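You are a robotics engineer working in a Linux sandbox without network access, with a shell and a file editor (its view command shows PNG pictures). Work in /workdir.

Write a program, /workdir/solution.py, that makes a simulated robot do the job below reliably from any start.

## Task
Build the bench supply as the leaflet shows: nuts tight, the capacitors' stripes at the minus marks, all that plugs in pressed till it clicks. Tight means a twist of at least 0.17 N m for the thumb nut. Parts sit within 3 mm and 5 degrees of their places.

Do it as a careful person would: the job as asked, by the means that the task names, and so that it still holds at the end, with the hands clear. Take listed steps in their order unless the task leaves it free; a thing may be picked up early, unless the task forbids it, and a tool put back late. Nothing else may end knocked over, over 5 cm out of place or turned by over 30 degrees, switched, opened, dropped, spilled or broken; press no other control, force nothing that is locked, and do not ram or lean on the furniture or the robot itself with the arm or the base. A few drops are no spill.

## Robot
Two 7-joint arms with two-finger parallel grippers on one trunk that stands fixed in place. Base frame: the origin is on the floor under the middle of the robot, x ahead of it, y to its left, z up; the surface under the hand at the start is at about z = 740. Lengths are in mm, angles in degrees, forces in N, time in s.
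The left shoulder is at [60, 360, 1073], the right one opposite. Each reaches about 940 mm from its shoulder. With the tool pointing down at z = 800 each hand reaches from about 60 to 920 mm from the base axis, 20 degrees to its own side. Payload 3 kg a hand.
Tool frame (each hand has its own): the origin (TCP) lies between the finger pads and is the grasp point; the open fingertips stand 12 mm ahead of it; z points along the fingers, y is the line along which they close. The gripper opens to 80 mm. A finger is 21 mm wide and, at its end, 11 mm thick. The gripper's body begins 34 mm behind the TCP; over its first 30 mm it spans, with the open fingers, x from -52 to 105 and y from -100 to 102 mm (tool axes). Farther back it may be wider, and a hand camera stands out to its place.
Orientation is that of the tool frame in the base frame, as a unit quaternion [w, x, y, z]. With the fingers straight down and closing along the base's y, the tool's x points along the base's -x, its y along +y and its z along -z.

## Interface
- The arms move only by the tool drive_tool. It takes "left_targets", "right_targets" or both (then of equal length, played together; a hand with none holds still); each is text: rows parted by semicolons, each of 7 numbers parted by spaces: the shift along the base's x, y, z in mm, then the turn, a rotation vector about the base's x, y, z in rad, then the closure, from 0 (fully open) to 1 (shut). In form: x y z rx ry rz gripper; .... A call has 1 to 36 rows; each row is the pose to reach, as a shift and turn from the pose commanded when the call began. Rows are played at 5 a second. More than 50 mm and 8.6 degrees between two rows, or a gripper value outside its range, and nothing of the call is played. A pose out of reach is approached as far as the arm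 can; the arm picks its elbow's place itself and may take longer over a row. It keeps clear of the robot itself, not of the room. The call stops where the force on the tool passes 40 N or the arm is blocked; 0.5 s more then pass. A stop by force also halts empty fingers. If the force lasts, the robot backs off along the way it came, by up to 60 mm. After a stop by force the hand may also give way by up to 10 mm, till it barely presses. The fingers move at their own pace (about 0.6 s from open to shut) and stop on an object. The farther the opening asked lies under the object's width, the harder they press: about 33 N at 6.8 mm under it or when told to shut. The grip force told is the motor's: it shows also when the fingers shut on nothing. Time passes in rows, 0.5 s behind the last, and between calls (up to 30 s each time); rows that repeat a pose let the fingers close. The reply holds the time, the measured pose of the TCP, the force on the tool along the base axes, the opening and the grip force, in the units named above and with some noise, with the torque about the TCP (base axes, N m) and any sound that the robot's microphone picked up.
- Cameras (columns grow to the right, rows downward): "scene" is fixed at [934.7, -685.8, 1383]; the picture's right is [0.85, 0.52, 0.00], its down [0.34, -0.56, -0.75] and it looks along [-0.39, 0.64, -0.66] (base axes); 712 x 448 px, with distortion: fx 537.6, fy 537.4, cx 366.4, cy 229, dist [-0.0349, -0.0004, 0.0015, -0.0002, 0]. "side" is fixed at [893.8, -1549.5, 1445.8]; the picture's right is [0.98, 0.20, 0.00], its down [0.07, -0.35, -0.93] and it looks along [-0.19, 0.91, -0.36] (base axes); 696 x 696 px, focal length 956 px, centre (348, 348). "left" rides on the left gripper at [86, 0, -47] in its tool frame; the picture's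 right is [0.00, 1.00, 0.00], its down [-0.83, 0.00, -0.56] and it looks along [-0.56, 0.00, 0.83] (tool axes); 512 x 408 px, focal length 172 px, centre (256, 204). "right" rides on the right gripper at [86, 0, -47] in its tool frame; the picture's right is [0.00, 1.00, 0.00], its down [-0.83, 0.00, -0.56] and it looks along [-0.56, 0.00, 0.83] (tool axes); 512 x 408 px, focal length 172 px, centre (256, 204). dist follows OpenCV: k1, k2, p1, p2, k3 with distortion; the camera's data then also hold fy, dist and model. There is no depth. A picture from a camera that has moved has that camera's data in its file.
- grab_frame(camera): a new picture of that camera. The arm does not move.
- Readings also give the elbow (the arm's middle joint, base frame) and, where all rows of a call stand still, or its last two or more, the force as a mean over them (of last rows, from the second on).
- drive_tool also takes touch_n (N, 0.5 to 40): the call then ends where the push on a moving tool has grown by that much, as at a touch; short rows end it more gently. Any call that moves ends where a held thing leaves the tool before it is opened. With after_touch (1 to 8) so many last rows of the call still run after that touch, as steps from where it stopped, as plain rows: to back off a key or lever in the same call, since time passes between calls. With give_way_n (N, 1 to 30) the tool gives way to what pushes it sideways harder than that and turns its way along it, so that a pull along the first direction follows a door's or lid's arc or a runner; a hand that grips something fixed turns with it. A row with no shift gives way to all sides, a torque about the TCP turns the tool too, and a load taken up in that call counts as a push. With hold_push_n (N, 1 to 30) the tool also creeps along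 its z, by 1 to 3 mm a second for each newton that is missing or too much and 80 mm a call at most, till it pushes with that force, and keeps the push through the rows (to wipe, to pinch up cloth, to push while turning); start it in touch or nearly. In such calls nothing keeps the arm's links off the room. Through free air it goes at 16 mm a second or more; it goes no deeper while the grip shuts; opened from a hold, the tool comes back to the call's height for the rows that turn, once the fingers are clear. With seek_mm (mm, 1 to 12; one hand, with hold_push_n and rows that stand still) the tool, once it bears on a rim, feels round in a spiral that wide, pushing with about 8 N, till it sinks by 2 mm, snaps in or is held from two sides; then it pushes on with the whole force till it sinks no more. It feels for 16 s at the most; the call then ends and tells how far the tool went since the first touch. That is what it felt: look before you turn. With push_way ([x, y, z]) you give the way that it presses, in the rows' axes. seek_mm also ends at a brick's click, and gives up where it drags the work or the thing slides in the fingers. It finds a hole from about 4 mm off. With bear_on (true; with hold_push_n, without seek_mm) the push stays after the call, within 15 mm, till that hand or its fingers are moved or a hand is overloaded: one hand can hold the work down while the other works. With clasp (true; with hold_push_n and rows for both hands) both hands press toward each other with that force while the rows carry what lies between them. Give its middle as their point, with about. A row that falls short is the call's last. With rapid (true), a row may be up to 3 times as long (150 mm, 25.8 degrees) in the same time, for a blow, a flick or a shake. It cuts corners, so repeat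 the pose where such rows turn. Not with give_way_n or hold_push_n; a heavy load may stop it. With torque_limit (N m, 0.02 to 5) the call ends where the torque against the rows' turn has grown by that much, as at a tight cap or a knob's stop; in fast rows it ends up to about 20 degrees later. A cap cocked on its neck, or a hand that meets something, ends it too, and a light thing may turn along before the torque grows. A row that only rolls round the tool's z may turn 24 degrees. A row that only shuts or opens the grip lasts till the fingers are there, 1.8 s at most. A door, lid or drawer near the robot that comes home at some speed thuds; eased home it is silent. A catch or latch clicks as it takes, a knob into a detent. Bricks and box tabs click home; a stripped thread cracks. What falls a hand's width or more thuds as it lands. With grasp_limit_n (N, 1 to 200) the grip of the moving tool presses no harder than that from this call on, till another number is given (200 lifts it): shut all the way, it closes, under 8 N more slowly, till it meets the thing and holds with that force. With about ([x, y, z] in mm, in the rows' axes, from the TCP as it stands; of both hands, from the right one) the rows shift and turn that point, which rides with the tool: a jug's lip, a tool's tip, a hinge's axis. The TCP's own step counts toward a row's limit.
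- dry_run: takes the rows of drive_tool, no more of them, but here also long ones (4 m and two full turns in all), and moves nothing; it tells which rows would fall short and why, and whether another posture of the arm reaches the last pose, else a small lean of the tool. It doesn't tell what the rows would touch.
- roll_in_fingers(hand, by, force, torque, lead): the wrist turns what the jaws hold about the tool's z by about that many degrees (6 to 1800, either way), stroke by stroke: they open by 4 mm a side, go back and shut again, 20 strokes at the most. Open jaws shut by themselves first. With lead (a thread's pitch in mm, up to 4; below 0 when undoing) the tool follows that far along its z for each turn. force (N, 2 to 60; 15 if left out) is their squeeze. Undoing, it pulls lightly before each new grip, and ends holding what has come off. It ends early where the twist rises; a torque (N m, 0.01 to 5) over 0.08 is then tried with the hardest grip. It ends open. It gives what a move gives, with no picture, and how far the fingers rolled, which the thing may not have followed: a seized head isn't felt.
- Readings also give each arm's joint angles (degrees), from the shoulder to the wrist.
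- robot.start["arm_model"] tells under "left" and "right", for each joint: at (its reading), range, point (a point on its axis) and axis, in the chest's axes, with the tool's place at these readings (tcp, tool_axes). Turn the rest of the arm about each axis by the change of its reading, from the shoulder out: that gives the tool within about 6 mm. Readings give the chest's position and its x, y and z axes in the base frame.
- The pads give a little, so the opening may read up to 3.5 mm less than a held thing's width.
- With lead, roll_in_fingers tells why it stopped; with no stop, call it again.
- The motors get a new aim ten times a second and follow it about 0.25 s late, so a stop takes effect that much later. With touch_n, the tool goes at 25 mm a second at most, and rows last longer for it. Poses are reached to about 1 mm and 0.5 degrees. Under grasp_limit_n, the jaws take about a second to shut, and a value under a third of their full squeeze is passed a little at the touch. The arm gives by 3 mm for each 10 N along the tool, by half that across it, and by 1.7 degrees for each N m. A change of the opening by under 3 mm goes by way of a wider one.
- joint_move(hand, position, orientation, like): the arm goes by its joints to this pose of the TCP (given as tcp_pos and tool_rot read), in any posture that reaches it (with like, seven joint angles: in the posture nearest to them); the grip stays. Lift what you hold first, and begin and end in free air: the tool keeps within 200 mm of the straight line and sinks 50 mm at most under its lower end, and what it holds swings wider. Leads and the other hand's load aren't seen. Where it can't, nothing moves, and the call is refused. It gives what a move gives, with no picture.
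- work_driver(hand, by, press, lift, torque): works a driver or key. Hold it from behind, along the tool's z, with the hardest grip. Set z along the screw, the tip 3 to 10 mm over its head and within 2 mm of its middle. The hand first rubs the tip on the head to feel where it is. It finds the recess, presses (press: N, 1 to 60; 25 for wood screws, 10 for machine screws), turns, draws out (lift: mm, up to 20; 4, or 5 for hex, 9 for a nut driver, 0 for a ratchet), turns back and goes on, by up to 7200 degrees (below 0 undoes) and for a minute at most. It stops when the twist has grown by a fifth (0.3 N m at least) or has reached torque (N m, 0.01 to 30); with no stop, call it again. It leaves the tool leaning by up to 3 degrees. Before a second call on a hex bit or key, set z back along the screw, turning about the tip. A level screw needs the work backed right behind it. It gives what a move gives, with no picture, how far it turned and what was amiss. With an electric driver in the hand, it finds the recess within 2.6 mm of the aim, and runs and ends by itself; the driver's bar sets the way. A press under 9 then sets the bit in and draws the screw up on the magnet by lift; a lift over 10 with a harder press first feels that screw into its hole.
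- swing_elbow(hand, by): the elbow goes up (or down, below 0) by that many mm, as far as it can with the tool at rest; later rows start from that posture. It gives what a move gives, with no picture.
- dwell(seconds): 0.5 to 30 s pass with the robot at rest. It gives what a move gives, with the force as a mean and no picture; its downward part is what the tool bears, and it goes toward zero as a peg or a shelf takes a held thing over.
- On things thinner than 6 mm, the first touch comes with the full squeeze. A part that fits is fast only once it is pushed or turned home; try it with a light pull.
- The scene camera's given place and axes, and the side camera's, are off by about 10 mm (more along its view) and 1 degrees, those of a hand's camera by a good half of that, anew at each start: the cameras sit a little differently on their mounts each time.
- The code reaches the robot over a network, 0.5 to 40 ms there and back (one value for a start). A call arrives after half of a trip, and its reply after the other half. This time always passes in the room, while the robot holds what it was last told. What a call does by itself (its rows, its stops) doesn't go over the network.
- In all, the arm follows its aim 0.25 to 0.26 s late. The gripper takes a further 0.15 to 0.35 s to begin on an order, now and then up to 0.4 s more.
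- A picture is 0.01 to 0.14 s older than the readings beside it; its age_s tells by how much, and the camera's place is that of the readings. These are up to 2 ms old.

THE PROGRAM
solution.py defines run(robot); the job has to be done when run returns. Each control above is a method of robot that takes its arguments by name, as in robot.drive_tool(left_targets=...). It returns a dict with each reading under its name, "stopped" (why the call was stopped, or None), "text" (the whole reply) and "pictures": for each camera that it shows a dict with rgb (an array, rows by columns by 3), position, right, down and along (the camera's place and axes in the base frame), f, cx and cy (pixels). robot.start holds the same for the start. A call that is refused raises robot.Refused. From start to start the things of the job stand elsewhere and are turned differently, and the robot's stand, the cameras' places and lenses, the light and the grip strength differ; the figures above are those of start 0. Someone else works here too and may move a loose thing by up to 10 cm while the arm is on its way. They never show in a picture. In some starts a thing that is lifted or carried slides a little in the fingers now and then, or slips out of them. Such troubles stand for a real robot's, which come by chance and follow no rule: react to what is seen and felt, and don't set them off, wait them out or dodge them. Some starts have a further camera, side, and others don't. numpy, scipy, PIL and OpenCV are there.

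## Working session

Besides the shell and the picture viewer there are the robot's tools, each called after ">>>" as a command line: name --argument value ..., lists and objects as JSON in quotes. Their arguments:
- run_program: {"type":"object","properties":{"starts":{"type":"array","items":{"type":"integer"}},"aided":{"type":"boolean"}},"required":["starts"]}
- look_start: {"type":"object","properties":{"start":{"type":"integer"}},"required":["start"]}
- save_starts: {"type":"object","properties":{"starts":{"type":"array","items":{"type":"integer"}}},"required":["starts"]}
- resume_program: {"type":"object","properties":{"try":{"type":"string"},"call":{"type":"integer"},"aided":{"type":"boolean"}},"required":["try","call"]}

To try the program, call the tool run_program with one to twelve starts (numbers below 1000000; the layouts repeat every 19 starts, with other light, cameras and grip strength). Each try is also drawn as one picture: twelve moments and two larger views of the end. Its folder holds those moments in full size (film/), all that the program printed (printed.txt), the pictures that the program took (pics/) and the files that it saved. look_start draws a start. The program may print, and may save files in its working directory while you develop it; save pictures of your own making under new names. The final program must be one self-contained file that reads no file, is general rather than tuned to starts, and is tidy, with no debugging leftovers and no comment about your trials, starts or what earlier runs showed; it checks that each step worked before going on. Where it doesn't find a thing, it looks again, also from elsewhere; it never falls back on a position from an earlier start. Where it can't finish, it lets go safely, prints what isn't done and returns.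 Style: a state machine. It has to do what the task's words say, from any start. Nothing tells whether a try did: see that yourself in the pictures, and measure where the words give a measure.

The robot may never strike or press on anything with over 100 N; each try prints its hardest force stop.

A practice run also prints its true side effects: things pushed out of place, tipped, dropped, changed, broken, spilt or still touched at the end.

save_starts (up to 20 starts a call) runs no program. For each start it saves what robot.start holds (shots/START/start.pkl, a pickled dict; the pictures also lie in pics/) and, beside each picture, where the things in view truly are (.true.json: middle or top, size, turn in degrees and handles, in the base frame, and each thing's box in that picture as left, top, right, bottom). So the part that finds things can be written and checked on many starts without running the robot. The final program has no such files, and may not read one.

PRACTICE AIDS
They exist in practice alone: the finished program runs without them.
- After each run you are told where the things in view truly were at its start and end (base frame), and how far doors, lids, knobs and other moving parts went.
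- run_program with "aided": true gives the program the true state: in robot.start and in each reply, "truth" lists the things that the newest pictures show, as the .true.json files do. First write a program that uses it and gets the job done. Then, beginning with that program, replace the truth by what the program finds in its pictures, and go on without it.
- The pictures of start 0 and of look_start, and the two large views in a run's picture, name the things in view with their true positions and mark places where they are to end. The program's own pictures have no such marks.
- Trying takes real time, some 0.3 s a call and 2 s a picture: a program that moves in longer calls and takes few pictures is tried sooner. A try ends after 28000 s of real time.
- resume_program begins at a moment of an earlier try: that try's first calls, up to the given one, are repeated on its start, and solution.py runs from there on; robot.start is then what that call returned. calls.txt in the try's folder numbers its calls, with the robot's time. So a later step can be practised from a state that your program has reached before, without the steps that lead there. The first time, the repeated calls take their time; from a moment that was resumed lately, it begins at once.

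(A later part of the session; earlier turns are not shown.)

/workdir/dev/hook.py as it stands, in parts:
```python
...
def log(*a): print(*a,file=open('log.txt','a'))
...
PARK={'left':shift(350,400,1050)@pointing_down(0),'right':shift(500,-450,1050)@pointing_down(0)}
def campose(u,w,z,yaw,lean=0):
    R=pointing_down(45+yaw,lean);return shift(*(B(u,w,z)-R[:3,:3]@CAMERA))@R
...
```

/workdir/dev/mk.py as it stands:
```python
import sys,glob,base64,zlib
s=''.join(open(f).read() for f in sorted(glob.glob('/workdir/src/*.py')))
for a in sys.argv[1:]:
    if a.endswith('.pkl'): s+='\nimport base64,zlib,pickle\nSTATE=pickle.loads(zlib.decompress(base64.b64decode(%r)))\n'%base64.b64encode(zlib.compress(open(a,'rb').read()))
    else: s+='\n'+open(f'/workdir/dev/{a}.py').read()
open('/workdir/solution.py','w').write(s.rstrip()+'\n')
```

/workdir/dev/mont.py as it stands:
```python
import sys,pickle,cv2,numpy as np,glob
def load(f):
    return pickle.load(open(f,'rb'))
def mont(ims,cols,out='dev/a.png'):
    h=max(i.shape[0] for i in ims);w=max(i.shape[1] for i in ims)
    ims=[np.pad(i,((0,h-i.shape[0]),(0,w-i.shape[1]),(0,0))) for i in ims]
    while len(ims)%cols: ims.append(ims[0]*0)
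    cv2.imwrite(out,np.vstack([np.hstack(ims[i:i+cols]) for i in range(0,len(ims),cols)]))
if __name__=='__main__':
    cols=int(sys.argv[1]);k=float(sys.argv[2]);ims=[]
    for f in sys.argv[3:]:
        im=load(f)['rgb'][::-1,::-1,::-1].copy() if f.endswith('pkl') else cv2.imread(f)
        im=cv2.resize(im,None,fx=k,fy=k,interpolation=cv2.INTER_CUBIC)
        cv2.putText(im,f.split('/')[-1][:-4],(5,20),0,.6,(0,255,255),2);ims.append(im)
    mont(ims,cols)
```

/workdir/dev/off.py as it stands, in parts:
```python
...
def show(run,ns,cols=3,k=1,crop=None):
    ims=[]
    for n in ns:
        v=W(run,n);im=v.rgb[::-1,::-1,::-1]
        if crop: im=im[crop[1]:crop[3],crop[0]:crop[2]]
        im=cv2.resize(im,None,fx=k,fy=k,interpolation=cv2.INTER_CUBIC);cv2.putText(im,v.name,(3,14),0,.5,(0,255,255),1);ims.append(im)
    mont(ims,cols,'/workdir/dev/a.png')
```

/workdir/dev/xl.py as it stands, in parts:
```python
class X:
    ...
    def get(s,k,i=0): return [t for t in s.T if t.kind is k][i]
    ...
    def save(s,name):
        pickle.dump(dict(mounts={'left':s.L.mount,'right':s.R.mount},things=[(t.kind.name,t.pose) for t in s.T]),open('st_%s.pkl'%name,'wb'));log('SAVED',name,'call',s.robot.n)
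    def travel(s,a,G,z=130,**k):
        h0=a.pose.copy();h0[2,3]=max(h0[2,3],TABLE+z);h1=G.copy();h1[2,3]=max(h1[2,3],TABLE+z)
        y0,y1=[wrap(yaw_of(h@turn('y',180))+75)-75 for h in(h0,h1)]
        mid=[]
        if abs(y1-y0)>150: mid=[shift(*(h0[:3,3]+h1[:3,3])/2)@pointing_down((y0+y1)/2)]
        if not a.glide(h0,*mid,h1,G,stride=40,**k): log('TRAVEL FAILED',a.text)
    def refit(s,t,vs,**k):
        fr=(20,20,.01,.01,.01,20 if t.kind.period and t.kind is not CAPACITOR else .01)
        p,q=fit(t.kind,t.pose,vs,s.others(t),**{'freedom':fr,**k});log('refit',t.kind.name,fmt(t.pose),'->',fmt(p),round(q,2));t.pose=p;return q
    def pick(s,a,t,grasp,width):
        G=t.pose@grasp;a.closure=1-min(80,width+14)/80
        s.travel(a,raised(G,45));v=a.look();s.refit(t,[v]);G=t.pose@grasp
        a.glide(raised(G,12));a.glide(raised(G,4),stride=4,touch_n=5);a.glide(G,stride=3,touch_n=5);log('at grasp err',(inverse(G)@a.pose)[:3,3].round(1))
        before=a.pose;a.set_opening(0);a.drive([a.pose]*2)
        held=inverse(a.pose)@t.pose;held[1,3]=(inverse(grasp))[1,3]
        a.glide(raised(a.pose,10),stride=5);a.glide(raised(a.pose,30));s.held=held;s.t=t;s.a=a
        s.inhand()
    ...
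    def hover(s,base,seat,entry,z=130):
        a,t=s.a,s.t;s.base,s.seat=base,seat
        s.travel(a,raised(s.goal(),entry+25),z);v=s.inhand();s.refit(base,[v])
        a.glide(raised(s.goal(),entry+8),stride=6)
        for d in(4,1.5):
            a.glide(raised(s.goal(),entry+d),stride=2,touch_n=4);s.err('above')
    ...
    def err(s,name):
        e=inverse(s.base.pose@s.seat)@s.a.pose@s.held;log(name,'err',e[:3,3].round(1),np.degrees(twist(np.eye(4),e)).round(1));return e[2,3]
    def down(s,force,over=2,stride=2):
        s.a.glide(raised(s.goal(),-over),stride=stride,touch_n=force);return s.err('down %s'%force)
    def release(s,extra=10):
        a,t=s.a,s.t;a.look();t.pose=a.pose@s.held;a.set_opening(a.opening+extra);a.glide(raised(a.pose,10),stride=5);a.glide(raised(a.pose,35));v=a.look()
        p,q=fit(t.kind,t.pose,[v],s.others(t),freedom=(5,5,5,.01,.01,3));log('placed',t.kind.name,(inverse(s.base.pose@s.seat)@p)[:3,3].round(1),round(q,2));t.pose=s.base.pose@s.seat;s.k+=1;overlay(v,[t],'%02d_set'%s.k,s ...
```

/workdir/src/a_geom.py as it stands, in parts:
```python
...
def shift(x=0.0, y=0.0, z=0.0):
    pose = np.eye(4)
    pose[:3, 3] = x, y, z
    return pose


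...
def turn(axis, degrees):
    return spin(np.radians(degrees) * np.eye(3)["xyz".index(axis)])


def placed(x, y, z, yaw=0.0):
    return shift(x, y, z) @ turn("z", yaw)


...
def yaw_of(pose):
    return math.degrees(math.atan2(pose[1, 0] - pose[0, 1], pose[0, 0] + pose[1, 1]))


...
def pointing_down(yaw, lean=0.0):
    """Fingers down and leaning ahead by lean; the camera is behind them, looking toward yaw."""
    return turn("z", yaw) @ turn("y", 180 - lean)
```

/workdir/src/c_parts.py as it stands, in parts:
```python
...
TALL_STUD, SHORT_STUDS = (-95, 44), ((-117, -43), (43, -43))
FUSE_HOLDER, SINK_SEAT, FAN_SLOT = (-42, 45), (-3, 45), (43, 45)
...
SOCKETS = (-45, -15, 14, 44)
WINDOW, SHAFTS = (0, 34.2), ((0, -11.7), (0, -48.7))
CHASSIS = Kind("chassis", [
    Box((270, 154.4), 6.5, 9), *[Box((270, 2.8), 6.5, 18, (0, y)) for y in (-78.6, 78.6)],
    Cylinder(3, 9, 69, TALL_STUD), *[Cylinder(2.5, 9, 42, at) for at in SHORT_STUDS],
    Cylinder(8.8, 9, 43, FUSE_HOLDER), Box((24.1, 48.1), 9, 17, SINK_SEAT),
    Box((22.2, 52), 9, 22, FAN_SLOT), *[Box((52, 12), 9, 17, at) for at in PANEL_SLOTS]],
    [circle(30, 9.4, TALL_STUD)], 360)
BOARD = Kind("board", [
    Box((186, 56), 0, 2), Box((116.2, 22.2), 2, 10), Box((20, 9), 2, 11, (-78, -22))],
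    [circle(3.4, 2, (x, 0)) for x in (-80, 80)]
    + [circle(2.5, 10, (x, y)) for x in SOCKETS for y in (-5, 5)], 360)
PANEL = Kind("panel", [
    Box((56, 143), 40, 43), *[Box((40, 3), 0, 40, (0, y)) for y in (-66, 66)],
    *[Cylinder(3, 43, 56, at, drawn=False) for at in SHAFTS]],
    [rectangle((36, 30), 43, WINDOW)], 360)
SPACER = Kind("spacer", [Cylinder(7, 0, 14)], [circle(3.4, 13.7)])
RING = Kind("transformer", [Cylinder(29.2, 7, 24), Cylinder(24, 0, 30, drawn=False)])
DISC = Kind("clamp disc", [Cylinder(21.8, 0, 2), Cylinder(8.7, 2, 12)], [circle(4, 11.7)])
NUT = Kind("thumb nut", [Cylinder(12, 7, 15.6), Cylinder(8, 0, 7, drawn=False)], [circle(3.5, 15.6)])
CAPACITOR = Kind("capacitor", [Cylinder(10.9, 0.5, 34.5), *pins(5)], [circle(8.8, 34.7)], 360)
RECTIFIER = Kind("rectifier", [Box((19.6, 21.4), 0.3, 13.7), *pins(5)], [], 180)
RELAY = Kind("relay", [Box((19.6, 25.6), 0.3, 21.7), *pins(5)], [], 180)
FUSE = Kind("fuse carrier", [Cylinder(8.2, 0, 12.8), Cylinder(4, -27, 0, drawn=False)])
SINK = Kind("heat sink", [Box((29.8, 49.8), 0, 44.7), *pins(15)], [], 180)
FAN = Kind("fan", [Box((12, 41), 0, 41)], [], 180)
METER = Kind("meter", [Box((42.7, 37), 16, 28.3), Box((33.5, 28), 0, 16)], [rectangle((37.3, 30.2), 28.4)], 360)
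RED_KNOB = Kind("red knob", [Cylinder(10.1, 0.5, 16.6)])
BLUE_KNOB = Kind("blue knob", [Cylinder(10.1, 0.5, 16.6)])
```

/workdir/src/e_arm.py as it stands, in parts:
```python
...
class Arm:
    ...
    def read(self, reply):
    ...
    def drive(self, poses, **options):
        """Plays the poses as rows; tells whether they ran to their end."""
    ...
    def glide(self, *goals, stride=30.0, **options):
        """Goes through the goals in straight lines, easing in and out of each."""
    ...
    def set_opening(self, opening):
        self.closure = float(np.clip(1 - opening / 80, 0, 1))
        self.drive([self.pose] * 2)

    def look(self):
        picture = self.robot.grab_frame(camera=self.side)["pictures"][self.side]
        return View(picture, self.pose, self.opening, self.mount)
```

```bash
cd /workdir && cat > dev/lg.sh <<'E'
#!/bin/bash
# compact log view
sed -e 's/stopped in row \([0-9]*\) ([a-z]* hand): the force on the tool changed by as much as was asked; the commanded pose now lies on the row.s line, as far along as the tool got/TOUCH@\1/' -e 's/(the readings are from after the stop); the commanded pose is now the measured one//' -e "s/'//g" "$@" | grep -v '^   look'
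E
chmod +x dev/lg.sh; dev/lg.sh runs/010_start1/log.txt | grep -v '^   #.*g [0-9]* $' | cut -c1-260; python3 dev/mont.py 5 .6 runs/010_start1/o_*.png
```

```text
refit spacer [538.2 110.1 -0.0 | yaw -131.5 tilt 0.0] -> [538.1 109.4 -0.0 | yaw -131.5 tilt 0.0] 0.76
at grasp err [-0.4  0.3 -0.6]
inhand spacer [ 0.23 -0.57 -0.  ] 0.68 free [-3.34 -0.33  1.99] [ 0.  -1.7 -0. ] 1.0
inhand spacer [-0.11 -0.07 -0.  ] 0.89 free [ 1.65 -0.42 -1.82] [ 0.  -1.7 -0. ] 0.83
refit chassis [598.4 -61.7 -0.0 | yaw -41.5 tilt 0.0] -> [598.7 -61.8 -0.0 | yaw -41.3 tilt 0.0] 0.91
above err [-0.  -0.  37.6] [-0.1 -0.  -0.1]
above err [ 0.6  0.1 34. ] [0.2 0.2 0.5]
   #16 t=87 drive l n=28 last=[-0.5, 0.4, -36.0] {touch_n: 4} -> 483.2 -16.9 55.9 F[0.1, 1.0, -1.0] M[-0.01, -0.01, -0.01] op 12.0 g 43 TOUCH@7
down 4 err [ 0.4  0.1 31.3] [0.2 0.4 0.5]
   #17 t=92 drive l n=3 last=[0.0, 0.0, 0.0] {hold_push_n: 10, seek_mm: 4} -> 482.6 -16.5 24.3 F[0.1, -0.1, 1.2] M[-0.02, -0.03, -0.01] op 12.1 g 43 the left tool went since the first touch: [-0.5, 0.5, -31.5] / stopped in row 3 (left hand): it sank and bears 
seek err [-0.2 -0.  -0.3] [ 0.1 -0.2  0.4]
   #18 t=93 drive l n=2 last=[0.2, -0.1, -1.7] {touch_n: 4} -> 482.6 -16.5 24.3 F[0.2, 0.6, -0.2] M[-0.01, 0.0, -0.03] op 12.1 g 43 TOUCH@2
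down 4 err [-0.2 -0.  -0.3] [ 0.1 -0.2  0.4]
placed spacer [ 0.6 -0.2 -0.4] 1.0
SAVED spacer0 call 23
refit spacer [482.3 187.7 -0.0 | yaw -41.5 tilt 0.0] -> [482.2 187.8 -0.0 | yaw -41.5 tilt 0.0] 0.74
at grasp err [0.2 1.  0.5]
inhand spacer [-0.11 -0.6   0.  ] 0.68 free [-1.1  -0.6   1.11] [ 0.  2. -0.] 0.89
inhand spacer [ 0.43 -0.27  0.  ] 0.61 free [-3.12 -0.07  1.95] [ 0.  -1.7  0. ] 0.94
refit chassis [598.7 -61.8 -0.0 | yaw -41.3 tilt 0.0] -> [598.5 -61.7 -0.0 | yaw -41.4 tilt 0.0] 0.84
above err [ 0.   0.2 37.7] [-0.3 -0.1  0. ]
above err [ 0.1 -0.3 34.7] [ 0.5 -0.1  0.1]
   #39 t=122 drive l n=28 last=[0.2, 0.4, -36.7] {touch_n: 4} -> 602.1 -122.4 23.7 F[0.0, 0.5, 0.3] M[-0.01, 0.02, -0.01] op 12.6 g 43 TOUCH@27
down 4 err [-0.2 -0.2  0.1] [0.  0.4 0.1]
placed spacer [ 0.3  0.9 -1. ] 0.97
SAVED spacer1 call 44
refit transformer [364.8 107.4 0.0 | yaw -41.5 tilt 0.0] -> [364.7 107.8 0.0 | yaw -41.5 tilt 0.0] 0.81
at grasp err [0.3 0.1 0.4]
inhand transformer [-0.43 -0.   -0.  ] 0.64 free [ 0.31 -0.36 -1.76] [-0.  -1.3 -0. ] 0.69
inhand transformer [-0.89 -0.15 -0.  ] 0.59 free [-1.58 -0.41 -1.58] [-0.  -5.4 -0.1] 0.71
refit chassis [598.5 -61.7 -0.0 | yaw -41.4 tilt 0.0] -> [598.9 -62.3 0.0 | yaw -41.3 tilt 0.0] 0.91
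above err [ 0.6  0.2 63.9] [-0.  -0.  -0.2]
above err [-0.2 -0.4 62. ] [-0.  -0.   0.3]
   #60 t=150 drive l n=24 last=[0.4, 0.2, -64.0] {touch_n: 4} -> 557.0 33.1 39.2 F[-0.1, 0.1, -4.1] M[-0.05, -0.02, 0.02] op 57.4 g 43 TOUCH@20
down 4 err [0.5 0.3 8.2] [-0.  -0.  -0.2]
placed transformer [-0.4  0.1  2.1] 0.85
SAVED ring call 65
refit clamp disc [427.5 24.6 0.0 | yaw -41.5 tilt 0.0] -> [427.0 24.5 0.0 | yaw -41.5 tilt 0.0] 0.92
   #70 t=159 drive l n=2 last=[-0.5, 0.3, -3.8] {touch_n: 5} -> 427.6 24.0 17.5 F[-0.2, 0.5, 1.2] M[-0.02, 0.01, 0.01] op 30.6 g 0 TOUCH@2
at grasp err [-0.  -0.8 -1.5]
inhand clamp disc [-0.72 -0.02 -0.  ] 0.74 free [-1.33 -0.24 -0.5 ] [-0.  -5.6 -0. ] 0.58
inhand clamp disc [-0.63 -0.21  0.  ] 0.8 free [-2.2  -0.28  0.95] [-0.  -3.1 -0. ] 0.77
refit chassis [598.9 -62.3 0.0 | yaw -41.3 tilt 0.0] -> [598.6 -63.0 0.0 | yaw -41.4 tilt 0.0] 0.89
above err [-0.4  0.  33.8] [0.3 0.  0.1]
above err [ 0.6 -0.2 31.3] [0.3 0.1 0.1]
   #81 t=172 drive l n=25 last=[-0.3, 0.6, -33.3] {touch_n: 4} -> 556.7 32.4 85.1 F[0.1, 0.4, 0.4] M[0.0, 0.02, 0.01] op 16.9 g 43 TOUCH@7
down 4 err [ 0.4 -0.2 28.2] [0.3 0.1 0.1]
   #82 t=179 drive l n=3 last=[0.0, 0.0, 0.0] {hold_push_n: 10, seek_mm: 4} -> 556.1 33.9 57.3 F[1.3, -1.2, 0.4] M[-0.03, 0.02, 0.0] op 16.9 g 43 the left tool went since the first touch: [-0.9, 1.5, 0.1] / stopped in row 3 (left hand): it sank and bears again
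seek err [-0.8  0.5  0.4] [-0.  -0.6 -0.1]
   #83 t=180 drive l n=2 last=[0.4, -1.0, -2.4] {touch_n: 4} -> 556.2 33.8 57.1 F[-0.8, -0.5, 0.3] M[-0.01, 0.0, -0.02] op 16.9 g 44 TOUCH@2
down 4 err [-0.8  0.5  0.2] [-0.  -0.  -0.1]
placed clamp disc [-0.5  0.7  0.6] 0.93
SAVED disc call 88
refit board [576.4 187.1 12.0 | yaw -45.0 tilt 0.0] -> [576.3 187.2 12.0 | yaw -44.9 tilt 0.0] 0.89
at grasp err [ 0.3  0.2 -0.1]
inhand board [-0.28 -0.13 -0.  ] 0.92 free [-0.56 -0.44  0.19] [-0.   0.1  0.5] 0.92
   #99 dwell {seconds: 1} 
inhand board [-0.34 -0.39 -0.  ] 0.93 free [-0.61 -0.66  0.17] [-0.   0.   0.6] 0.92
inhand board [ 0.47 -0.1  -0.  ] 0.8 free [-0.37 -0.79  0.52] [-0.  -0.   0.5] 0.87
refit chassis [598.6 -63.0 0.0 | yaw -41.4 tilt 0.0] -> [599.5 -62.3 0.0 | yaw -41.4 tilt 0.0] 0.78
above err [-0.4  0.1 22.6] [-0.4  0.3  0.1]
above err [ 0.1  0.9 20.5] [0.2 0.1 0.1]
   #106 t=208 drive l n=17 last=[-0.6, -0.4, -22.5] {touch_n: 4} -> 469.7 -35.9 38.5 F[-0.4, -0.2, -0.1] M[-0.01, 0.02, 0.0] op 18.8 g 43 TOUCH@16
down 4 err [ 0.2 -0.7  0. ] [ 0.1 -0.1  0. ]
placed board [ 0.4  0.6 -0.5] 0.87
SAVED board call 111
```

View /workdir/dev/a.png

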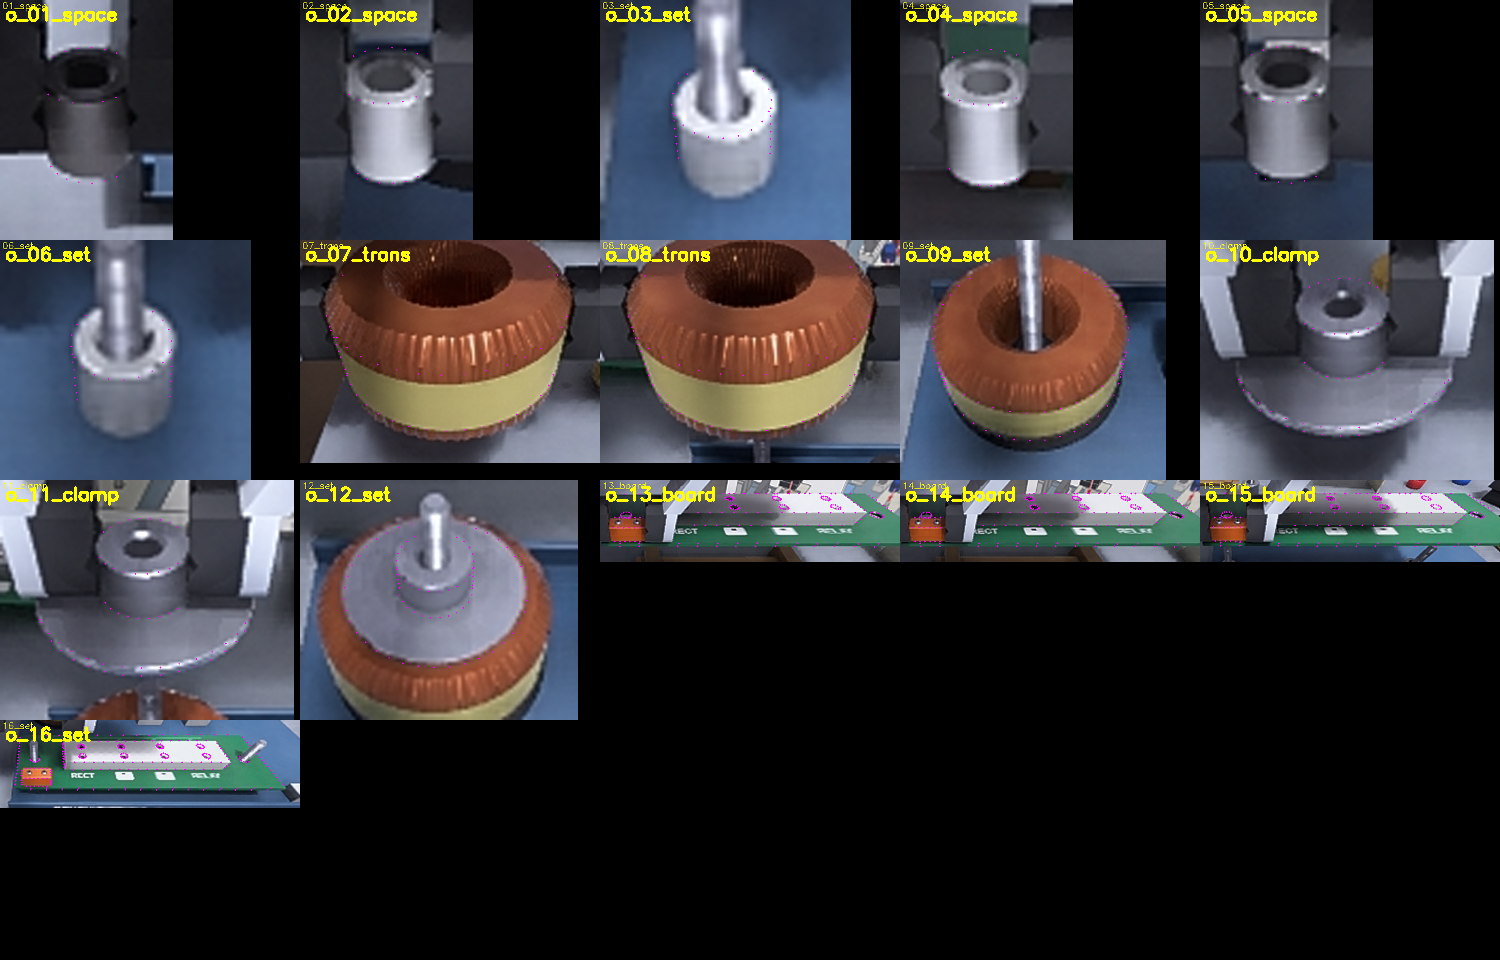

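```bash
cd /workdir
cat > dev/x4.py <<'E'
def run(robot):
    x=X(robot);L=x.L;C=x.get(CHASSIS);cy=yaw_of(C.pose)
    t=x.get(NUT,0);t.pose=placed(*t.pose[:3,3],cy)
    x.pick(L,t,shift(z=22)@pointing_down(90),24)
    x.hover(C,placed(*TALL_STUD,51.4),18)
    x.down(4);L.look();x.save('nut_on')
    L.drive([L.pose]*3,hold_push_n=10,seek_mm=3);x.err('seek');L.look()
    for i in range(4):
        L.read(x.robot.roll_in_fingers(hand='left',by=360,force=15,torque=0.22,lead=1.0));x.err('roll');L.look()
E
python3 dev/mk.py hook runs/010_start1/st_board.pkl xl x4
```

```text
(no output)
```

>>> resume_program --try "runs/010_start1" --call 154

```text
start 1: the program ran to its end; ended at 352 s after 27 calls; force stops 0; side effects: none; picture: runs/011_start1/film.png
truly, at the start (base frame, mm): supply chassis middle [598.0, -62.0, 774.0], turned -41.0 degrees; ring transformer middle [364.0, 108.0, 755.0], turned -37.0 degrees; clamp disc middle [427.0, 25.0, 746.0], turned -43.0 degrees; board spacer middle [538.0, 110.0, 747.0], turned -71.0 degrees; board spacer middle [482.0, 188.0, 747.0], turned -8.0 degrees; regulator board middle [576.0, 187.0, 757.0], turned -45.0 degrees; cooling fan middle [901.0, -216.0, 760.0], turned -39.0 degrees; thumb nut middle [408.0, 182.0, 748.0], turned -34.0 degrees; thumb nut middle [443.0, 91.0, 748.0], turned -37.0 degrees; thumb nut middle [488.0, 68.0, 748.0], turned -52.0 degrees; smoothing capacitor middle [732.0, -286.0, 765.0], turned -45.0 degrees; smoothing capacitor middle [770.0, -325.0, 765.0], turned -45.0 degrees; square rectifier middle [694.0, -248.0, 755.0], turned -45.0 degrees; cube relay middle [750.0, -192.0, 780.0], turned -45.0 degrees; fuse carrier middle [786.0, -228.0, 765.0], turned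 -45.0 degrees; heat sink middle [824.0, -265.0, 791.0], turned -45.0 degrees
truly, at the end (base frame, mm): supply chassis middle [597.0, -61.0, 774.0], turned -41.0 degrees; ring transformer middle [554.0, 35.0, 765.0], turned -36.0 degrees; clamp disc middle [555.0, 35.0, 786.0], turned -43.0 degrees; board spacer middle [480.0, -16.0, 756.0], turned 24.0 degrees; board spacer middle [600.0, -121.0, 756.0], turned -11.0 degrees; regulator board middle [585.0, 163.0, 757.0], turned -39.0 degrees; cooling fan middle [901.0, -216.0, 760.0], turned -39.0 degrees; thumb nut middle [554.0, 35.0, 802.0], turned -21.0 degrees; thumb nut middle [443.0, 91.0, 748.0], turned -37.0 degrees; thumb nut middle [488.0, 68.0, 748.0], turned -52.0 degrees; smoothing capacitor middle [732.0, -286.0, 765.0], turned -45.0 degrees; smoothing capacitor middle [770.0, -325.0, 765.0], turned -45.0 degrees; square rectifier middle [694.0, -248.0, 755.0], turned -45.0 degrees; cube relay middle [750.0, -192.0, 780.0], turned -45.0 degrees; fuse carrier middle [786.0, -228.0, 765.0], turned -45.0 degrees; heat sink middle [824.0, -265.0, 791.0], turned -45.0 degrees
```

```bash
cd /workdir && dev/lg.sh runs/011_start1/log.txt | grep -v '^   #.*g [0-9]* $' | cut -c1-460; ls runs/011_start1/w*; python3 - <<'E'
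exec(open('/workdir/dev/off.py').read())
show('011_start1',range(4,10),6,2,(196,80,316,230))
E
```

```text
refit thumb nut [408.0 181.8 0.0 | yaw -41.4 tilt 0.0] -> [407.8 182.0 -0.0 | yaw -41.4 tilt 0.0] 0.91
at grasp err [-0.1 -0.3  0.5]
inhand thumb nut [-0.85 -0.43 -0.  ] 0.85 free [ 0.55 -0.49 -0.84] [ 0.  1. -0.] 0.81
inhand thumb nut [-0.53 -0.04  0.  ] 0.74 free [ 1.24 -0.2  -0.98] [ 0.   1.5 -0. ] 0.73
refit chassis [599.5 -62.3 0.0 | yaw -41.4 tilt 0.0] -> [598.3 -61.7 0.0 | yaw -41.7 tilt 0.0] 0.9
above err [-0.6 -0.1 21.7] [-0.  -0.  -0.2]
above err [-0.   0.6 19.2] [0.  0.1 0.3]
   #16 t=240 drive l n=16 last=[-0.4, -0.4, -21.2] {touch_n: 4} -> 555.8 34.6 79.3 F[0.5, -0.9, -0.5] M[0.0, -0.01, 0.0] op 22.5 g 43 TOUCH@11
down 4 err [-0.7 -0.3  6.5] [ 0.   0.1 -0.2]
SAVED nut_on call 17
   #18 t=244 drive l n=3 last=[0.0, 0.0, 0.0] {hold_push_n: 10, seek_mm: 3} -> 554.5 35.2 78.9 F[-0.6, -0.5, -0.5] M[-0.03, -0.03, -0.02] op 22.8 g 43 the left tool went since the first touch: [-1.5, 0.3, -0.2] / stopped in row 3 (left hand): it sank and bears again, or is held from two sides; the commanded pose is now the measured one
seek err [-1.9 -0.7  6.1] [ 0.1 -0.3 -0.2]
   #20 t=264 roll_ l n=1 last=[] {by: 360, force: 15, torque: 0.22, lead: 1.0} -> 554.4 34.7 78.3 F[0.1, -0.6, 0.5] M[0.03, -0.01, -0.02] op 35.6 g 0 fingers rolled: 360.0 / strokes: 3
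roll err [-1.7 -1.   5.5] [   0.6    0.3 -179.9]
   #22 t=293 roll_ l n=1 last=[] {by: 360, force: 15, torque: 0.22, lead: 1.0} -> 554.4 35.5 77.3 F[-0.9, -0.4, -0.6] M[-0.02, 0.03, 0.03] op 34.7 g 0 fingers rolled: 360.0 / strokes: 4
roll err [-2.2 -0.5  4.5] [ -0.7   0.3 179.5]
   #24 t=323 roll_ l n=1 last=[] {by: 360, force: 15, torque: 0.22, lead: 1.0} -> 554.1 35.2 76.9 F[0.0, 1.2, -0.8] M[-0.02, 0.01, 0.0] op 34.7 g 0 fingers rolled: 360.0 / strokes: 4
roll err [-2.2 -0.7  4.1] [ -1.1  -0.7 178.4]
   #26 t=352 roll_ l n=1 last=[] {by: 360, force: 15, torque: 0.22, lead: 1.0} -> 553.8 35.2 76.2 F[0.9, 0.4, 0.2] M[0.01, 0.0, -0.02] op 34.7 g 0 fingers rolled: 360.0 / strokes: 4
roll err [-2.2 -0.9  3.4] [ -1.7  -0.8 178. ]
runs/011_start1/w001_left.pkl
runs/011_start1/w002_left.pkl
runs/011_start1/w003_left.pkl
runs/011_start1/w004_left.pkl
runs/011_start1/w005_left.pkl
runs/011_start1/w006_left.pkl
runs/011_start1/w007_left.pkl
runs/011_start1/w008_left.pkl
runs/011_start1/w009_left.pkl
```

View /workdir/dev/a.png

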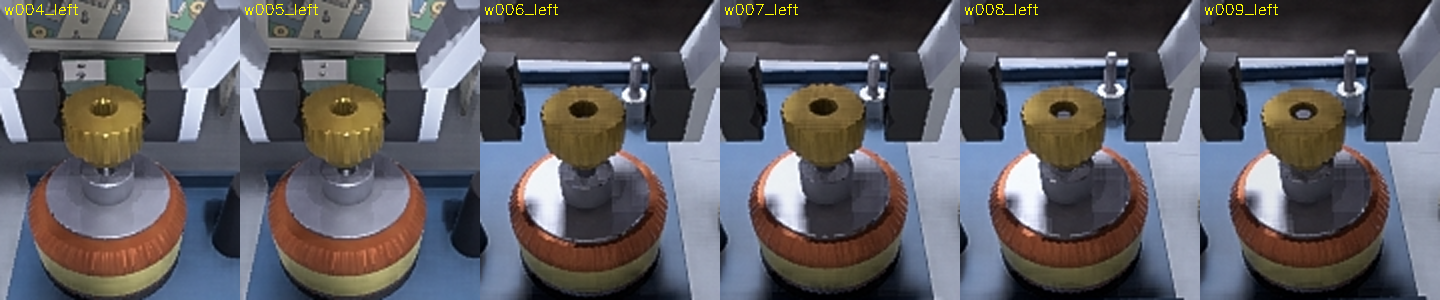

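View /workdir/runs/011_start1/film.png

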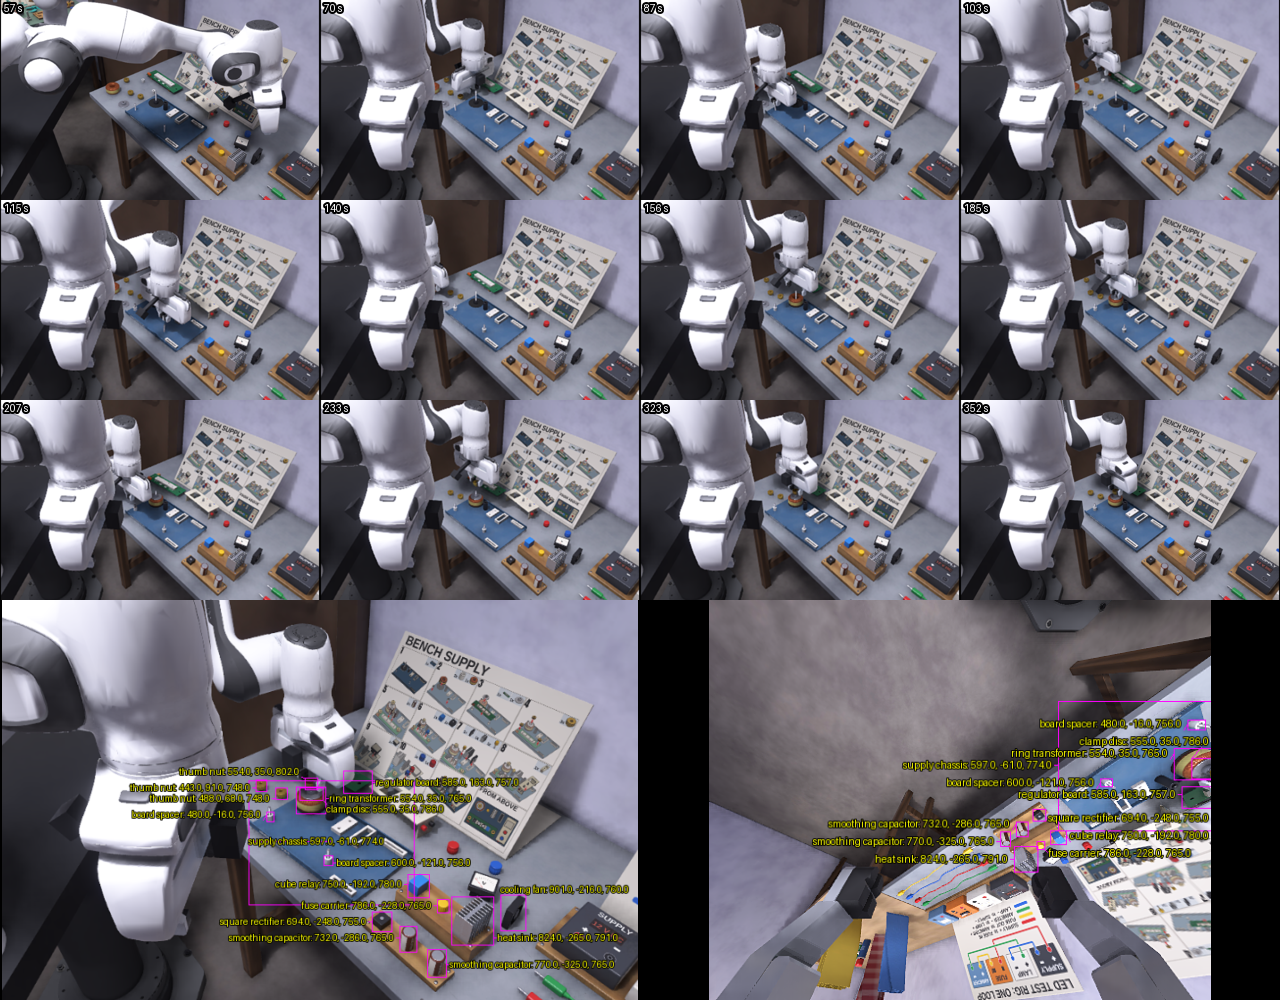

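```bash
cd /workdir && ls runs/011_start1/film runs/011_start1/pics | head -40; sed -n '130,157p' runs/011_start1/calls.txt | tr '\n' ';'; echo; sed -n '130,157p' runs/010_start1/calls.txt | tr '\n' ';'
```

```text
runs/011_start1/film:
00_57s.png
01_70s.png
02_87s.png
03_103s.png
04_115s.png
05_140s.png
06_156s.png
07_185s.png
08_207s.png
09_233s.png
10_323s.png
11_352s.png

runs/011_start1/pics:
186_left.json
186_left.png
188_left.json
188_left.png
196_left.json
196_left.png
199_left.json
199_left.png
204_left.json
204_left.png
206_left.json
206_left.png
209_left.json
209_left.png
212_left.json
212_left.png
215_left.json
215_left.png
218_left.json
218_left.png
130 189.4 s drive_tool;131 189.4 s grab_frame;132 192.7 s drive_tool;133 192.7 s grab_frame;134 193.8 s drive_tool;135 195.1 s drive_tool;136 196.2 s drive_tool;137 197.6 s drive_tool;138 198.5 s drive_tool;139 199.6 s drive_tool;140 200.9 s drive_tool;141 200.9 s grab_frame;142 202.8 s dwell;143 202.8 s grab_frame;144 206.8 s drive_tool;145 206.8 s grab_frame;146 208.8 s drive_tool;147 210.1 s drive_tool;148 211.0 s drive_tool;149 215.0 s drive_tool;150 215.0 s grab_frame;151 216.3 s drive_tool;152 217.4 s drive_tool;153 218.4 s drive_tool;154 218.4 s grab_frame;155 221.7 s drive_tool;156 221.7 s grab_frame;157 222.8 s drive_tool;
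130 183.6 s drive_tool;131 183.7 s grab_frame;132 186.9 s drive_tool;133 187.0 s grab_frame;134 188.1 s drive_tool;135 189.4 s drive_tool;136 190.3 s drive_tool;137 191.4 s drive_tool;138 192.3 s drive_tool;139 193.4 s drive_tool;140 194.4 s drive_tool;141 194.4 s grab_frame;142 196.2 s dwell;143 196.2 s grab_frame;144 200.1 s drive_tool;145 200.2 s grab_frame;146 202.1 s drive_tool;147 203.4 s drive_tool;148 204.3 s drive_tool;149 208.0 s drive_tool;150 208.1 s grab_frame;151 209.4 s drive_tool;152 210.5 s drive_tool;153 211.4 s drive_tool;154 211.4 s grab_frame;
```

```bash
cd /workdir
cat >> dev/xl.py <<'E'
    def press(s,forces=(8,14,20,28,36)):
        for f in forces:
            e=s.down(f,over=f*.3+3,stride=1.5)
            if 'click' in s.a.text: log('CLICK at',f);return True
        return False
    def plug(s,a,t,grasp,width,base,seat,entry,seek=3):
        s.pick(a,t,grasp,width);s.hover(base,seat,entry)
        if s.down(4)>entry-2:
            a.drive([a.pose]*3,hold_push_n=8,seek_mm=seek,push_way=[0,0,-1]);s.err('seek')
        if 'click' not in a.text: s.press()
        s.release();s.save(t.kind.name)
E
cat > dev/x5.py <<'E'
def run(robot):
    x=X(robot);L=x.L;R=x.R;C=x.get(CHASSIS);cy=yaw_of(C.pose)
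    def drop(entry):
        if x.down(4)>entry-4:
            L.drive([L.pose]*3,hold_push_n=10,seek_mm=4);x.err('seek')
    for i in (0,1):
        t=x.get(SPACER,i);t.pose=placed(*t.pose[:3,3],cy+(-90 if i==0 else 0))
        x.pick(L,t,shift(z=15)@pointing_down(90),14);x.hover(C,placed(*SHORT_STUDS[i],9),33);drop(33);x.release()
    t=x.get(RING);t.pose=placed(*t.pose[:3,3],cy)
    x.pick(L,t,shift(z=22)@pointing_down(90),58)
    x.hover(C,placed(*TALL_STUD,10),60);x.down(8,stride=4);x.release()
    t=x.get(DISC);t.pose=placed(*t.pose[:3,3],cy)
    x.pick(L,t,shift(z=17)@pointing_down(90),17);x.hover(C,placed(*TALL_STUD,40),30);drop(30);x.release()
    Bd=x.get(BOARD)
    x.pick(L,Bd,shift(-78,-22,15.5)@pointing_down(90),20);x.hover(C,placed(-37,-43,23),19);drop(19);x.release()
    for i,(at,z) in enumerate([(TALL_STUD,52),(SHORT_STUDS[0],25),(SHORT_STUDS[1],25)]):
        t=x.get(NUT,i);t.pose=placed(*t.pose[:3,3],cy)
        x.pick(L,t,shift(z=22)@pointing_down(90),24);x.hover(C,placed(*at,z),17);drop(17)
        G=L.pose.copy();G=shift(*G[:3,3])@pointing_down(45)
        for k in range(12):
            n=12;rows=[shift(z=-j*22/360)@G@turn('z',22*j) for j in range(1,n+1)]
            L.closure=1;L.drive([L.pose]*2,grasp_limit_n=12)
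            ok=L.drive(rows,torque_limit=0.1);x.err('stroke')
            if not ok: break
            p=L.pose[:3,3].copy();L.set_opening(32);G=shift(G[0,3],G[1,3],G[2,3]-.7)@pointing_down(45)
            L.drive([G@turn('z',22*j) for j in range(n-1,-1,-1)])
        L.look();L.drive([L.pose]*2,grasp_limit_n=200)
        for tq in ((.15,.25) if i<2 else (.15,.25,.35,.5,.7)):
            L.drive([L.pose@turn('z',2*j) for j in range(1,16)],torque_limit=tq);x.err('tighten %s'%tq);L.drive([L.pose]*5)
        if i==0:
            L.read(x.robot.roll_in_fingers(hand='left',by=360,force=15,torque=0.22,lead=1.0));x.err('roll')
        x.release(8 if i else 0);x.refit(C,[L.look()]);Bd.pose=C.pose@placed(-37,-43,23)
    x.travel(L,PARK['left']);x.save('nuts')
    v=None
    for i in(0,1):
        x.plug(R,x.get(CAPACITOR,i),shift(z=27)@pointing_down(0),22,Bd,placed(SOCKETS[1+i],0,10),7)
    x.plug(R,x.get(RELAY),shift(z=17)@pointing_down(0),26,Bd,placed(SOCKETS[3],0,10),7)
    x.plug(R,x.get(RECTIFIER),shift(z=15)@pointing_down(0),22,Bd,placed(SOCKETS[0],0,10),7)
    x.plug(R,x.get(SINK),shift(z=36)@pointing_down(0),50,C,placed(*SINK_SEAT,17),7)
    t=x.get(FUSE);t.pose=placed(*t.pose[:3,3],cy)
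    x.plug(R,t,shift(z=14.5)@pointing_down(0),17,C,placed(*FUSE_HOLDER,43),27)
    x.plug(R,x.get(FAN),shift(0,-4,39)@pointing_down(-90,-28),12,C,placed(*FAN_SLOT,9),13)
    P=x.get(PANEL)
    x.travel(R,PARK['right'])
    x.plug(L,P,shift(0,60.3,47)@pointing_down(0),23,C,placed(101,0,9),8)
    x.travel(L,PARK['left'])
    x.plug(R,x.get(METER),shift(0,0,29)@pointing_down(-90,-25),43,P,placed(*WINDOW,27),16)
    for k,at in((RED_KNOB,SHAFTS[0]),(BLUE_KNOB,SHAFTS[1])):
        t=x.get(k);t.pose=placed(*t.pose[:3,3],-60)
        x.plug(R,t,shift(0,0,18)@pointing_down(-90,-35),20,P,placed(*at,46,-20),10)
    x.travel(R,campose(480,330,940,0));R.look();x.travel(R,campose(560,300,880,0,20));R.look()
E
python3 dev/mk.py hook dev/s1.pkl xl x5
```

```text
(no output)
```

>>> resume_program --try "runs/008_start1" --call 43

```text
start 1: the program crashed; ended at 234 s after 125 calls; force stops 0; side effects: psu nut0 is still touched; picture: runs/012_start1/film.png
truly, at the start (base frame, mm): supply chassis middle [598.0, -62.0, 774.0], turned -41.0 degrees; ring transformer middle [364.0, 108.0, 755.0], turned -37.0 degrees; clamp disc middle [427.0, 25.0, 746.0], turned -43.0 degrees; board spacer middle [538.0, 110.0, 747.0], turned -71.0 degrees; board spacer middle [482.0, 188.0, 747.0], turned -8.0 degrees; regulator board middle [576.0, 187.0, 757.0], turned -45.0 degrees; cooling fan middle [901.0, -216.0, 760.0], turned -39.0 degrees; thumb nut middle [408.0, 182.0, 748.0], turned -34.0 degrees; thumb nut middle [443.0, 91.0, 748.0], turned -37.0 degrees; thumb nut middle [488.0, 68.0, 748.0], turned -52.0 degrees; smoothing capacitor middle [732.0, -286.0, 765.0], turned -45.0 degrees; smoothing capacitor middle [770.0, -325.0, 765.0], turned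 -45.0 degrees; square rectifier middle [694.0, -248.0, 755.0], turned -45.0 degrees; cube relay middle [750.0, -192.0, 780.0], turned -45.0 degrees; fuse carrier middle [786.0, -228.0, 765.0], turned -45.0 degrees; heat sink middle [824.0, -265.0, 791.0], turned -45.0 degrees
truly, at the end (base frame, mm): supply chassis middle [599.0, -61.0, 774.0], turned -42.0 degrees; ring transformer middle [558.0, 36.0, 765.0], turned -38.0 degrees; clamp disc middle [557.0, 36.0, 786.0], turned -44.0 degrees; board spacer middle [483.0, -13.0, 756.0], turned 23.0 degrees; board spacer middle [601.0, -121.0, 756.0], turned -10.0 degrees; regulator board middle [542.0, -69.0, 768.0], turned -42.0 degrees; cooling fan middle [901.0, -216.0, 760.0], turned -39.0 degrees; thumb nut middle [558.0, 35.0, 806.0], turned -34.0 degrees; thumb nut middle [443.0, 91.0, 748.0], turned -37.0 degrees; thumb nut middle [488.0, 68.0, 748.0], turned -52.0 degrees; smoothing capacitor middle [732.0, -286.0, 765.0], turned -45.0 degrees; smoothing capacitor middle [770.0, -325.0, 765.0], turned -45.0 degrees; square rectifier middle [694.0, -248.0, 755.0], turned -45.0 degrees; cube relay middle [750.0, -192.0, 780.0], turned -45.0 degrees; fuse carrier middle [786.0, -228.0, 765.0], turned -45.0 degrees; heat sink middle [824.0, -265.0, 791.0], turned -45.0 degrees
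Traceback (most recent call last):
  File "solution.py", line 599, in run
    ok=L.drive(rows,torque_limit=0.1);x.err('stroke')
  File "solution.py", line 445, in drive
    self.read(self.robot.drive_tool(**{self.side + "_targets": text}, **options))
              ~~~~~~~~~~~~~~~~~~~~~^^^^^^^^^^^^^^^^^^^^^^^^^^^^^^^^^^^^^^^^^^^^^
  File "solution.py", line 479, in g
    rep=f(**kw)
Refused: row 1 steps farther than a row can; nothing moved
```

```bash
cd /workdir; dev/lg.sh runs/012_start1/log.txt | sed -n '1,/SAVED nuts/p' | grep  'tighten\|down\|seek\|placed\|torque_limit: 0.[1-9][0-9]\|torque_limit: 0.[2-9]\|roll\|stopped\|n=5 last=.0.0, 0.0, 0.0\|refit chassis' | grep -v 'touch_n' | cut -c1-300 | sed -e 's/stopped in row/STOP@/' | tail -70
```

```text
refit chassis [598.4 -61.7 -0.0 | yaw -41.5 tilt 0.0] -> [598.8 -61.8 -0.0 | yaw -41.4 tilt 0.0] 0.88
down 4 err [-0.1  0.3 31.3] [-0.   0.3  0.2]
   #17 t=95 drive l n=3 last=[0.0, 0.0, 0.0] {hold_push_n: 10, seek_mm: 4} -> 483.6 -13.4 23.8 F[-0.6, -0.8, 0.6] M[-0.02, 0.0, -0.01] op 12.0 g 43 the left tool went since the first touch: [0.5, 3.0, 0.0] / STOP@ 3 (left hand): it sank and bears again, or is held from two sides; the comman
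seek err [-1.5  3.1 -0.4] [-0.1 -0.1 -0.2]
placed spacer [-1.   1.4 -0. ] 0.91
refit chassis [598.8 -61.8 -0.0 | yaw -41.4 tilt 0.0] -> [598.5 -61.5 -0.0 | yaw -41.6 tilt 0.0] 0.82
down 4 err [ 0.2 -0.4 31.3] [ 0.2  0.2 -0.2]
   #39 t=127 drive l n=3 last=[0.0, 0.0, 0.0] {hold_push_n: 10, seek_mm: 4} -> 600.9 -119.9 23.7 F[0.8, -0.1, 0.1] M[-0.02, 0.01, -0.01] op 12.1 g 43 the left tool went since the first touch: [-2.1, 1.9, 0.0] / STOP@ 3 (left hand): it sank and bears again, or is held from two sides; the com
seek err [-2.4 -0.2 -0.3] [-0.2 -0.3 -0.2]
placed spacer [-1.8 -0.  -0.3] 0.97
refit chassis [598.5 -61.5 -0.0 | yaw -41.6 tilt 0.0] -> [597.6 -60.5 -0.0 | yaw -41.9 tilt 0.0] 0.91
down 8 err [ 1.4 -0.   7.5] [ 0.1 -0.4  0.1]
placed transformer [0.7 0.7 0.7] 0.76
refit chassis [597.6 -60.5 -0.0 | yaw -41.9 tilt 0.0] -> [598.2 -61.2 -0.0 | yaw -42.1 tilt 0.0] 0.81
down 4 err [-0.1  0.4 -0.1] [ 0.2 -0.1  0.1]
placed clamp disc [ 0.1 -0.6  0. ] 0.98
refit chassis [598.2 -61.2 -0.0 | yaw -42.1 tilt 0.0] -> [598.3 -61.5 -0.0 | yaw -42.2 tilt 0.0] 0.88
down 4 err [ 0.4 -0.6  0.1] [-0.3 -0.1 -0.3]
placed board [ 0.6  0.4 -1.3] 0.84
refit chassis [598.3 -61.5 -0.0 | yaw -42.2 tilt 0.0] -> [599.2 -61.6 -0.0 | yaw -42.1 tilt 0.0] 0.88
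down 4 err [-0.6  0.8  5.9] [ 0.3 -0.1  0.3]
```

```bash
cd /workdir && python3 - <<'E'
s=open('dev/x5.py').read()
s=s.replace("""        if x.down(4)>entry-4:
""","""        if x.down(4)>entry-4 and x.down(10)>entry-4:
""")
s=s.replace("shift(z=22)@pointing_down(90),58","shift(z=31)@pointing_down(90),58")
s=s.replace("""            n=12;rows=[shift(z=-j*22/360)@G@turn('z',22*j) for j in range(1,n+1)]
            L.closure=1;L.drive([L.pose]*2,grasp_limit_n=12)
            ok=L.drive(rows,torque_limit=0.1);x.err('stroke')
""","""            n=12;L.closure=1;L.drive([L.pose]*2,grasp_limit_n=12)
            try: ok=L.drive([L.pose@shift(z=j*22/360)@turn('z',22*j) for j in range(1,n+1)],torque_limit=0.1)
            except robot.Refused as e:
                log('REFUSED',e);ok=L.drive([L.pose@shift(z=j*22/360)@turn('z',22*j) for j in range(1,n+1)],torque_limit=0.1,rapid=True)
            x.err('stroke')
""")
s=s.replace("""            L.drive([G@turn('z',22*j) for j in range(n-1,-1,-1)])""","""            L.drive([G@turn('z',22*j) for j in range(n-1,-1,-1)],rapid=True)""")
s=s.replace("G=L.pose.copy();G=shift(*G[:3,3])@pointing_down(45)","G=shift(*L.pose[:3,3])@pointing_down(45);L.glide(G)")
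open('dev/x5.py','w').write(s)
E
python3 dev/mk.py hook dev/s1.pkl xl x5
```

```text
(no output)
```

>>> resume_program --try "runs/008_start1" --call 43

```text
start 1: the program ran to its end; ended at 1115 s after 624 calls; force stops 5, the hardest at 44 N; side effects: none; picture: runs/013_start1/film.png
truly, at the start (base frame, mm): supply chassis middle [598.0, -62.0, 774.0], turned -41.0 degrees; ring transformer middle [364.0, 108.0, 755.0], turned -37.0 degrees; clamp disc middle [427.0, 25.0, 746.0], turned -43.0 degrees; board spacer middle [538.0, 110.0, 747.0], turned -71.0 degrees; board spacer middle [482.0, 188.0, 747.0], turned -8.0 degrees; regulator board middle [576.0, 187.0, 757.0], turned -45.0 degrees; cooling fan middle [901.0, -216.0, 760.0], turned -39.0 degrees; thumb nut middle [408.0, 182.0, 748.0], turned -34.0 degrees; thumb nut middle [443.0, 91.0, 748.0], turned -37.0 degrees; thumb nut middle [488.0, 68.0, 748.0], turned -52.0 degrees; smoothing capacitor middle [732.0, -286.0, 765.0], turned -45.0 degrees; smoothing capacitor middle [770.0, -325.0, 765.0], turned -45.0 degrees; square rectifier middle [694.0, -248.0, 755.0], turned -45.0 degrees; cube relay middle [750.0, -192.0, 780.0], turned -45.0 degrees; fuse carrier middle [786.0, -228.0, 765.0], turned -45.0 degrees; heat sink middle [824.0, -265.0, 791.0], turned -45.0 degrees
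truly, at the end (base frame, mm): supply chassis middle [599.0, -63.0, 774.0], turned -41.0 degrees; ring transformer middle [556.0, 32.0, 765.0], turned -35.0 degrees; clamp disc middle [556.0, 32.0, 786.0], turned -47.0 degrees; board spacer middle [483.0, -18.0, 756.0], turned 47.0 degrees; board spacer middle [604.0, -124.0, 756.0], turned -19.0 degrees; regulator board middle [583.0, 178.0, 757.0], turned -43.0 degrees; cooling fan middle [661.0, -57.0, 769.0], turned -41.0 degrees; thumb nut middle [556.0, 33.0, 800.0], turned -55.0 degrees; thumb nut middle [482.0, -18.0, 771.0], turned -39.0 degrees; thumb nut middle [488.0, 68.0, 748.0], turned -52.0 degrees; smoothing capacitor middle [546.0, -71.0, 760.0], turned -141.0 degrees; smoothing capacitor middle [586.0, -120.0, 770.0], turned 140.0 degrees; square rectifier middle [501.0, -35.0, 758.0], turned -45.0 degrees; cube relay middle [574.0, -101.0, 763.0], turned -43.0 degrees; fuse carrier middle [597.0, -1.0, 776.0], turned -45.0 degrees; heat sink middle [626.0, -27.0, 776.0], turned -41.0 degrees
```

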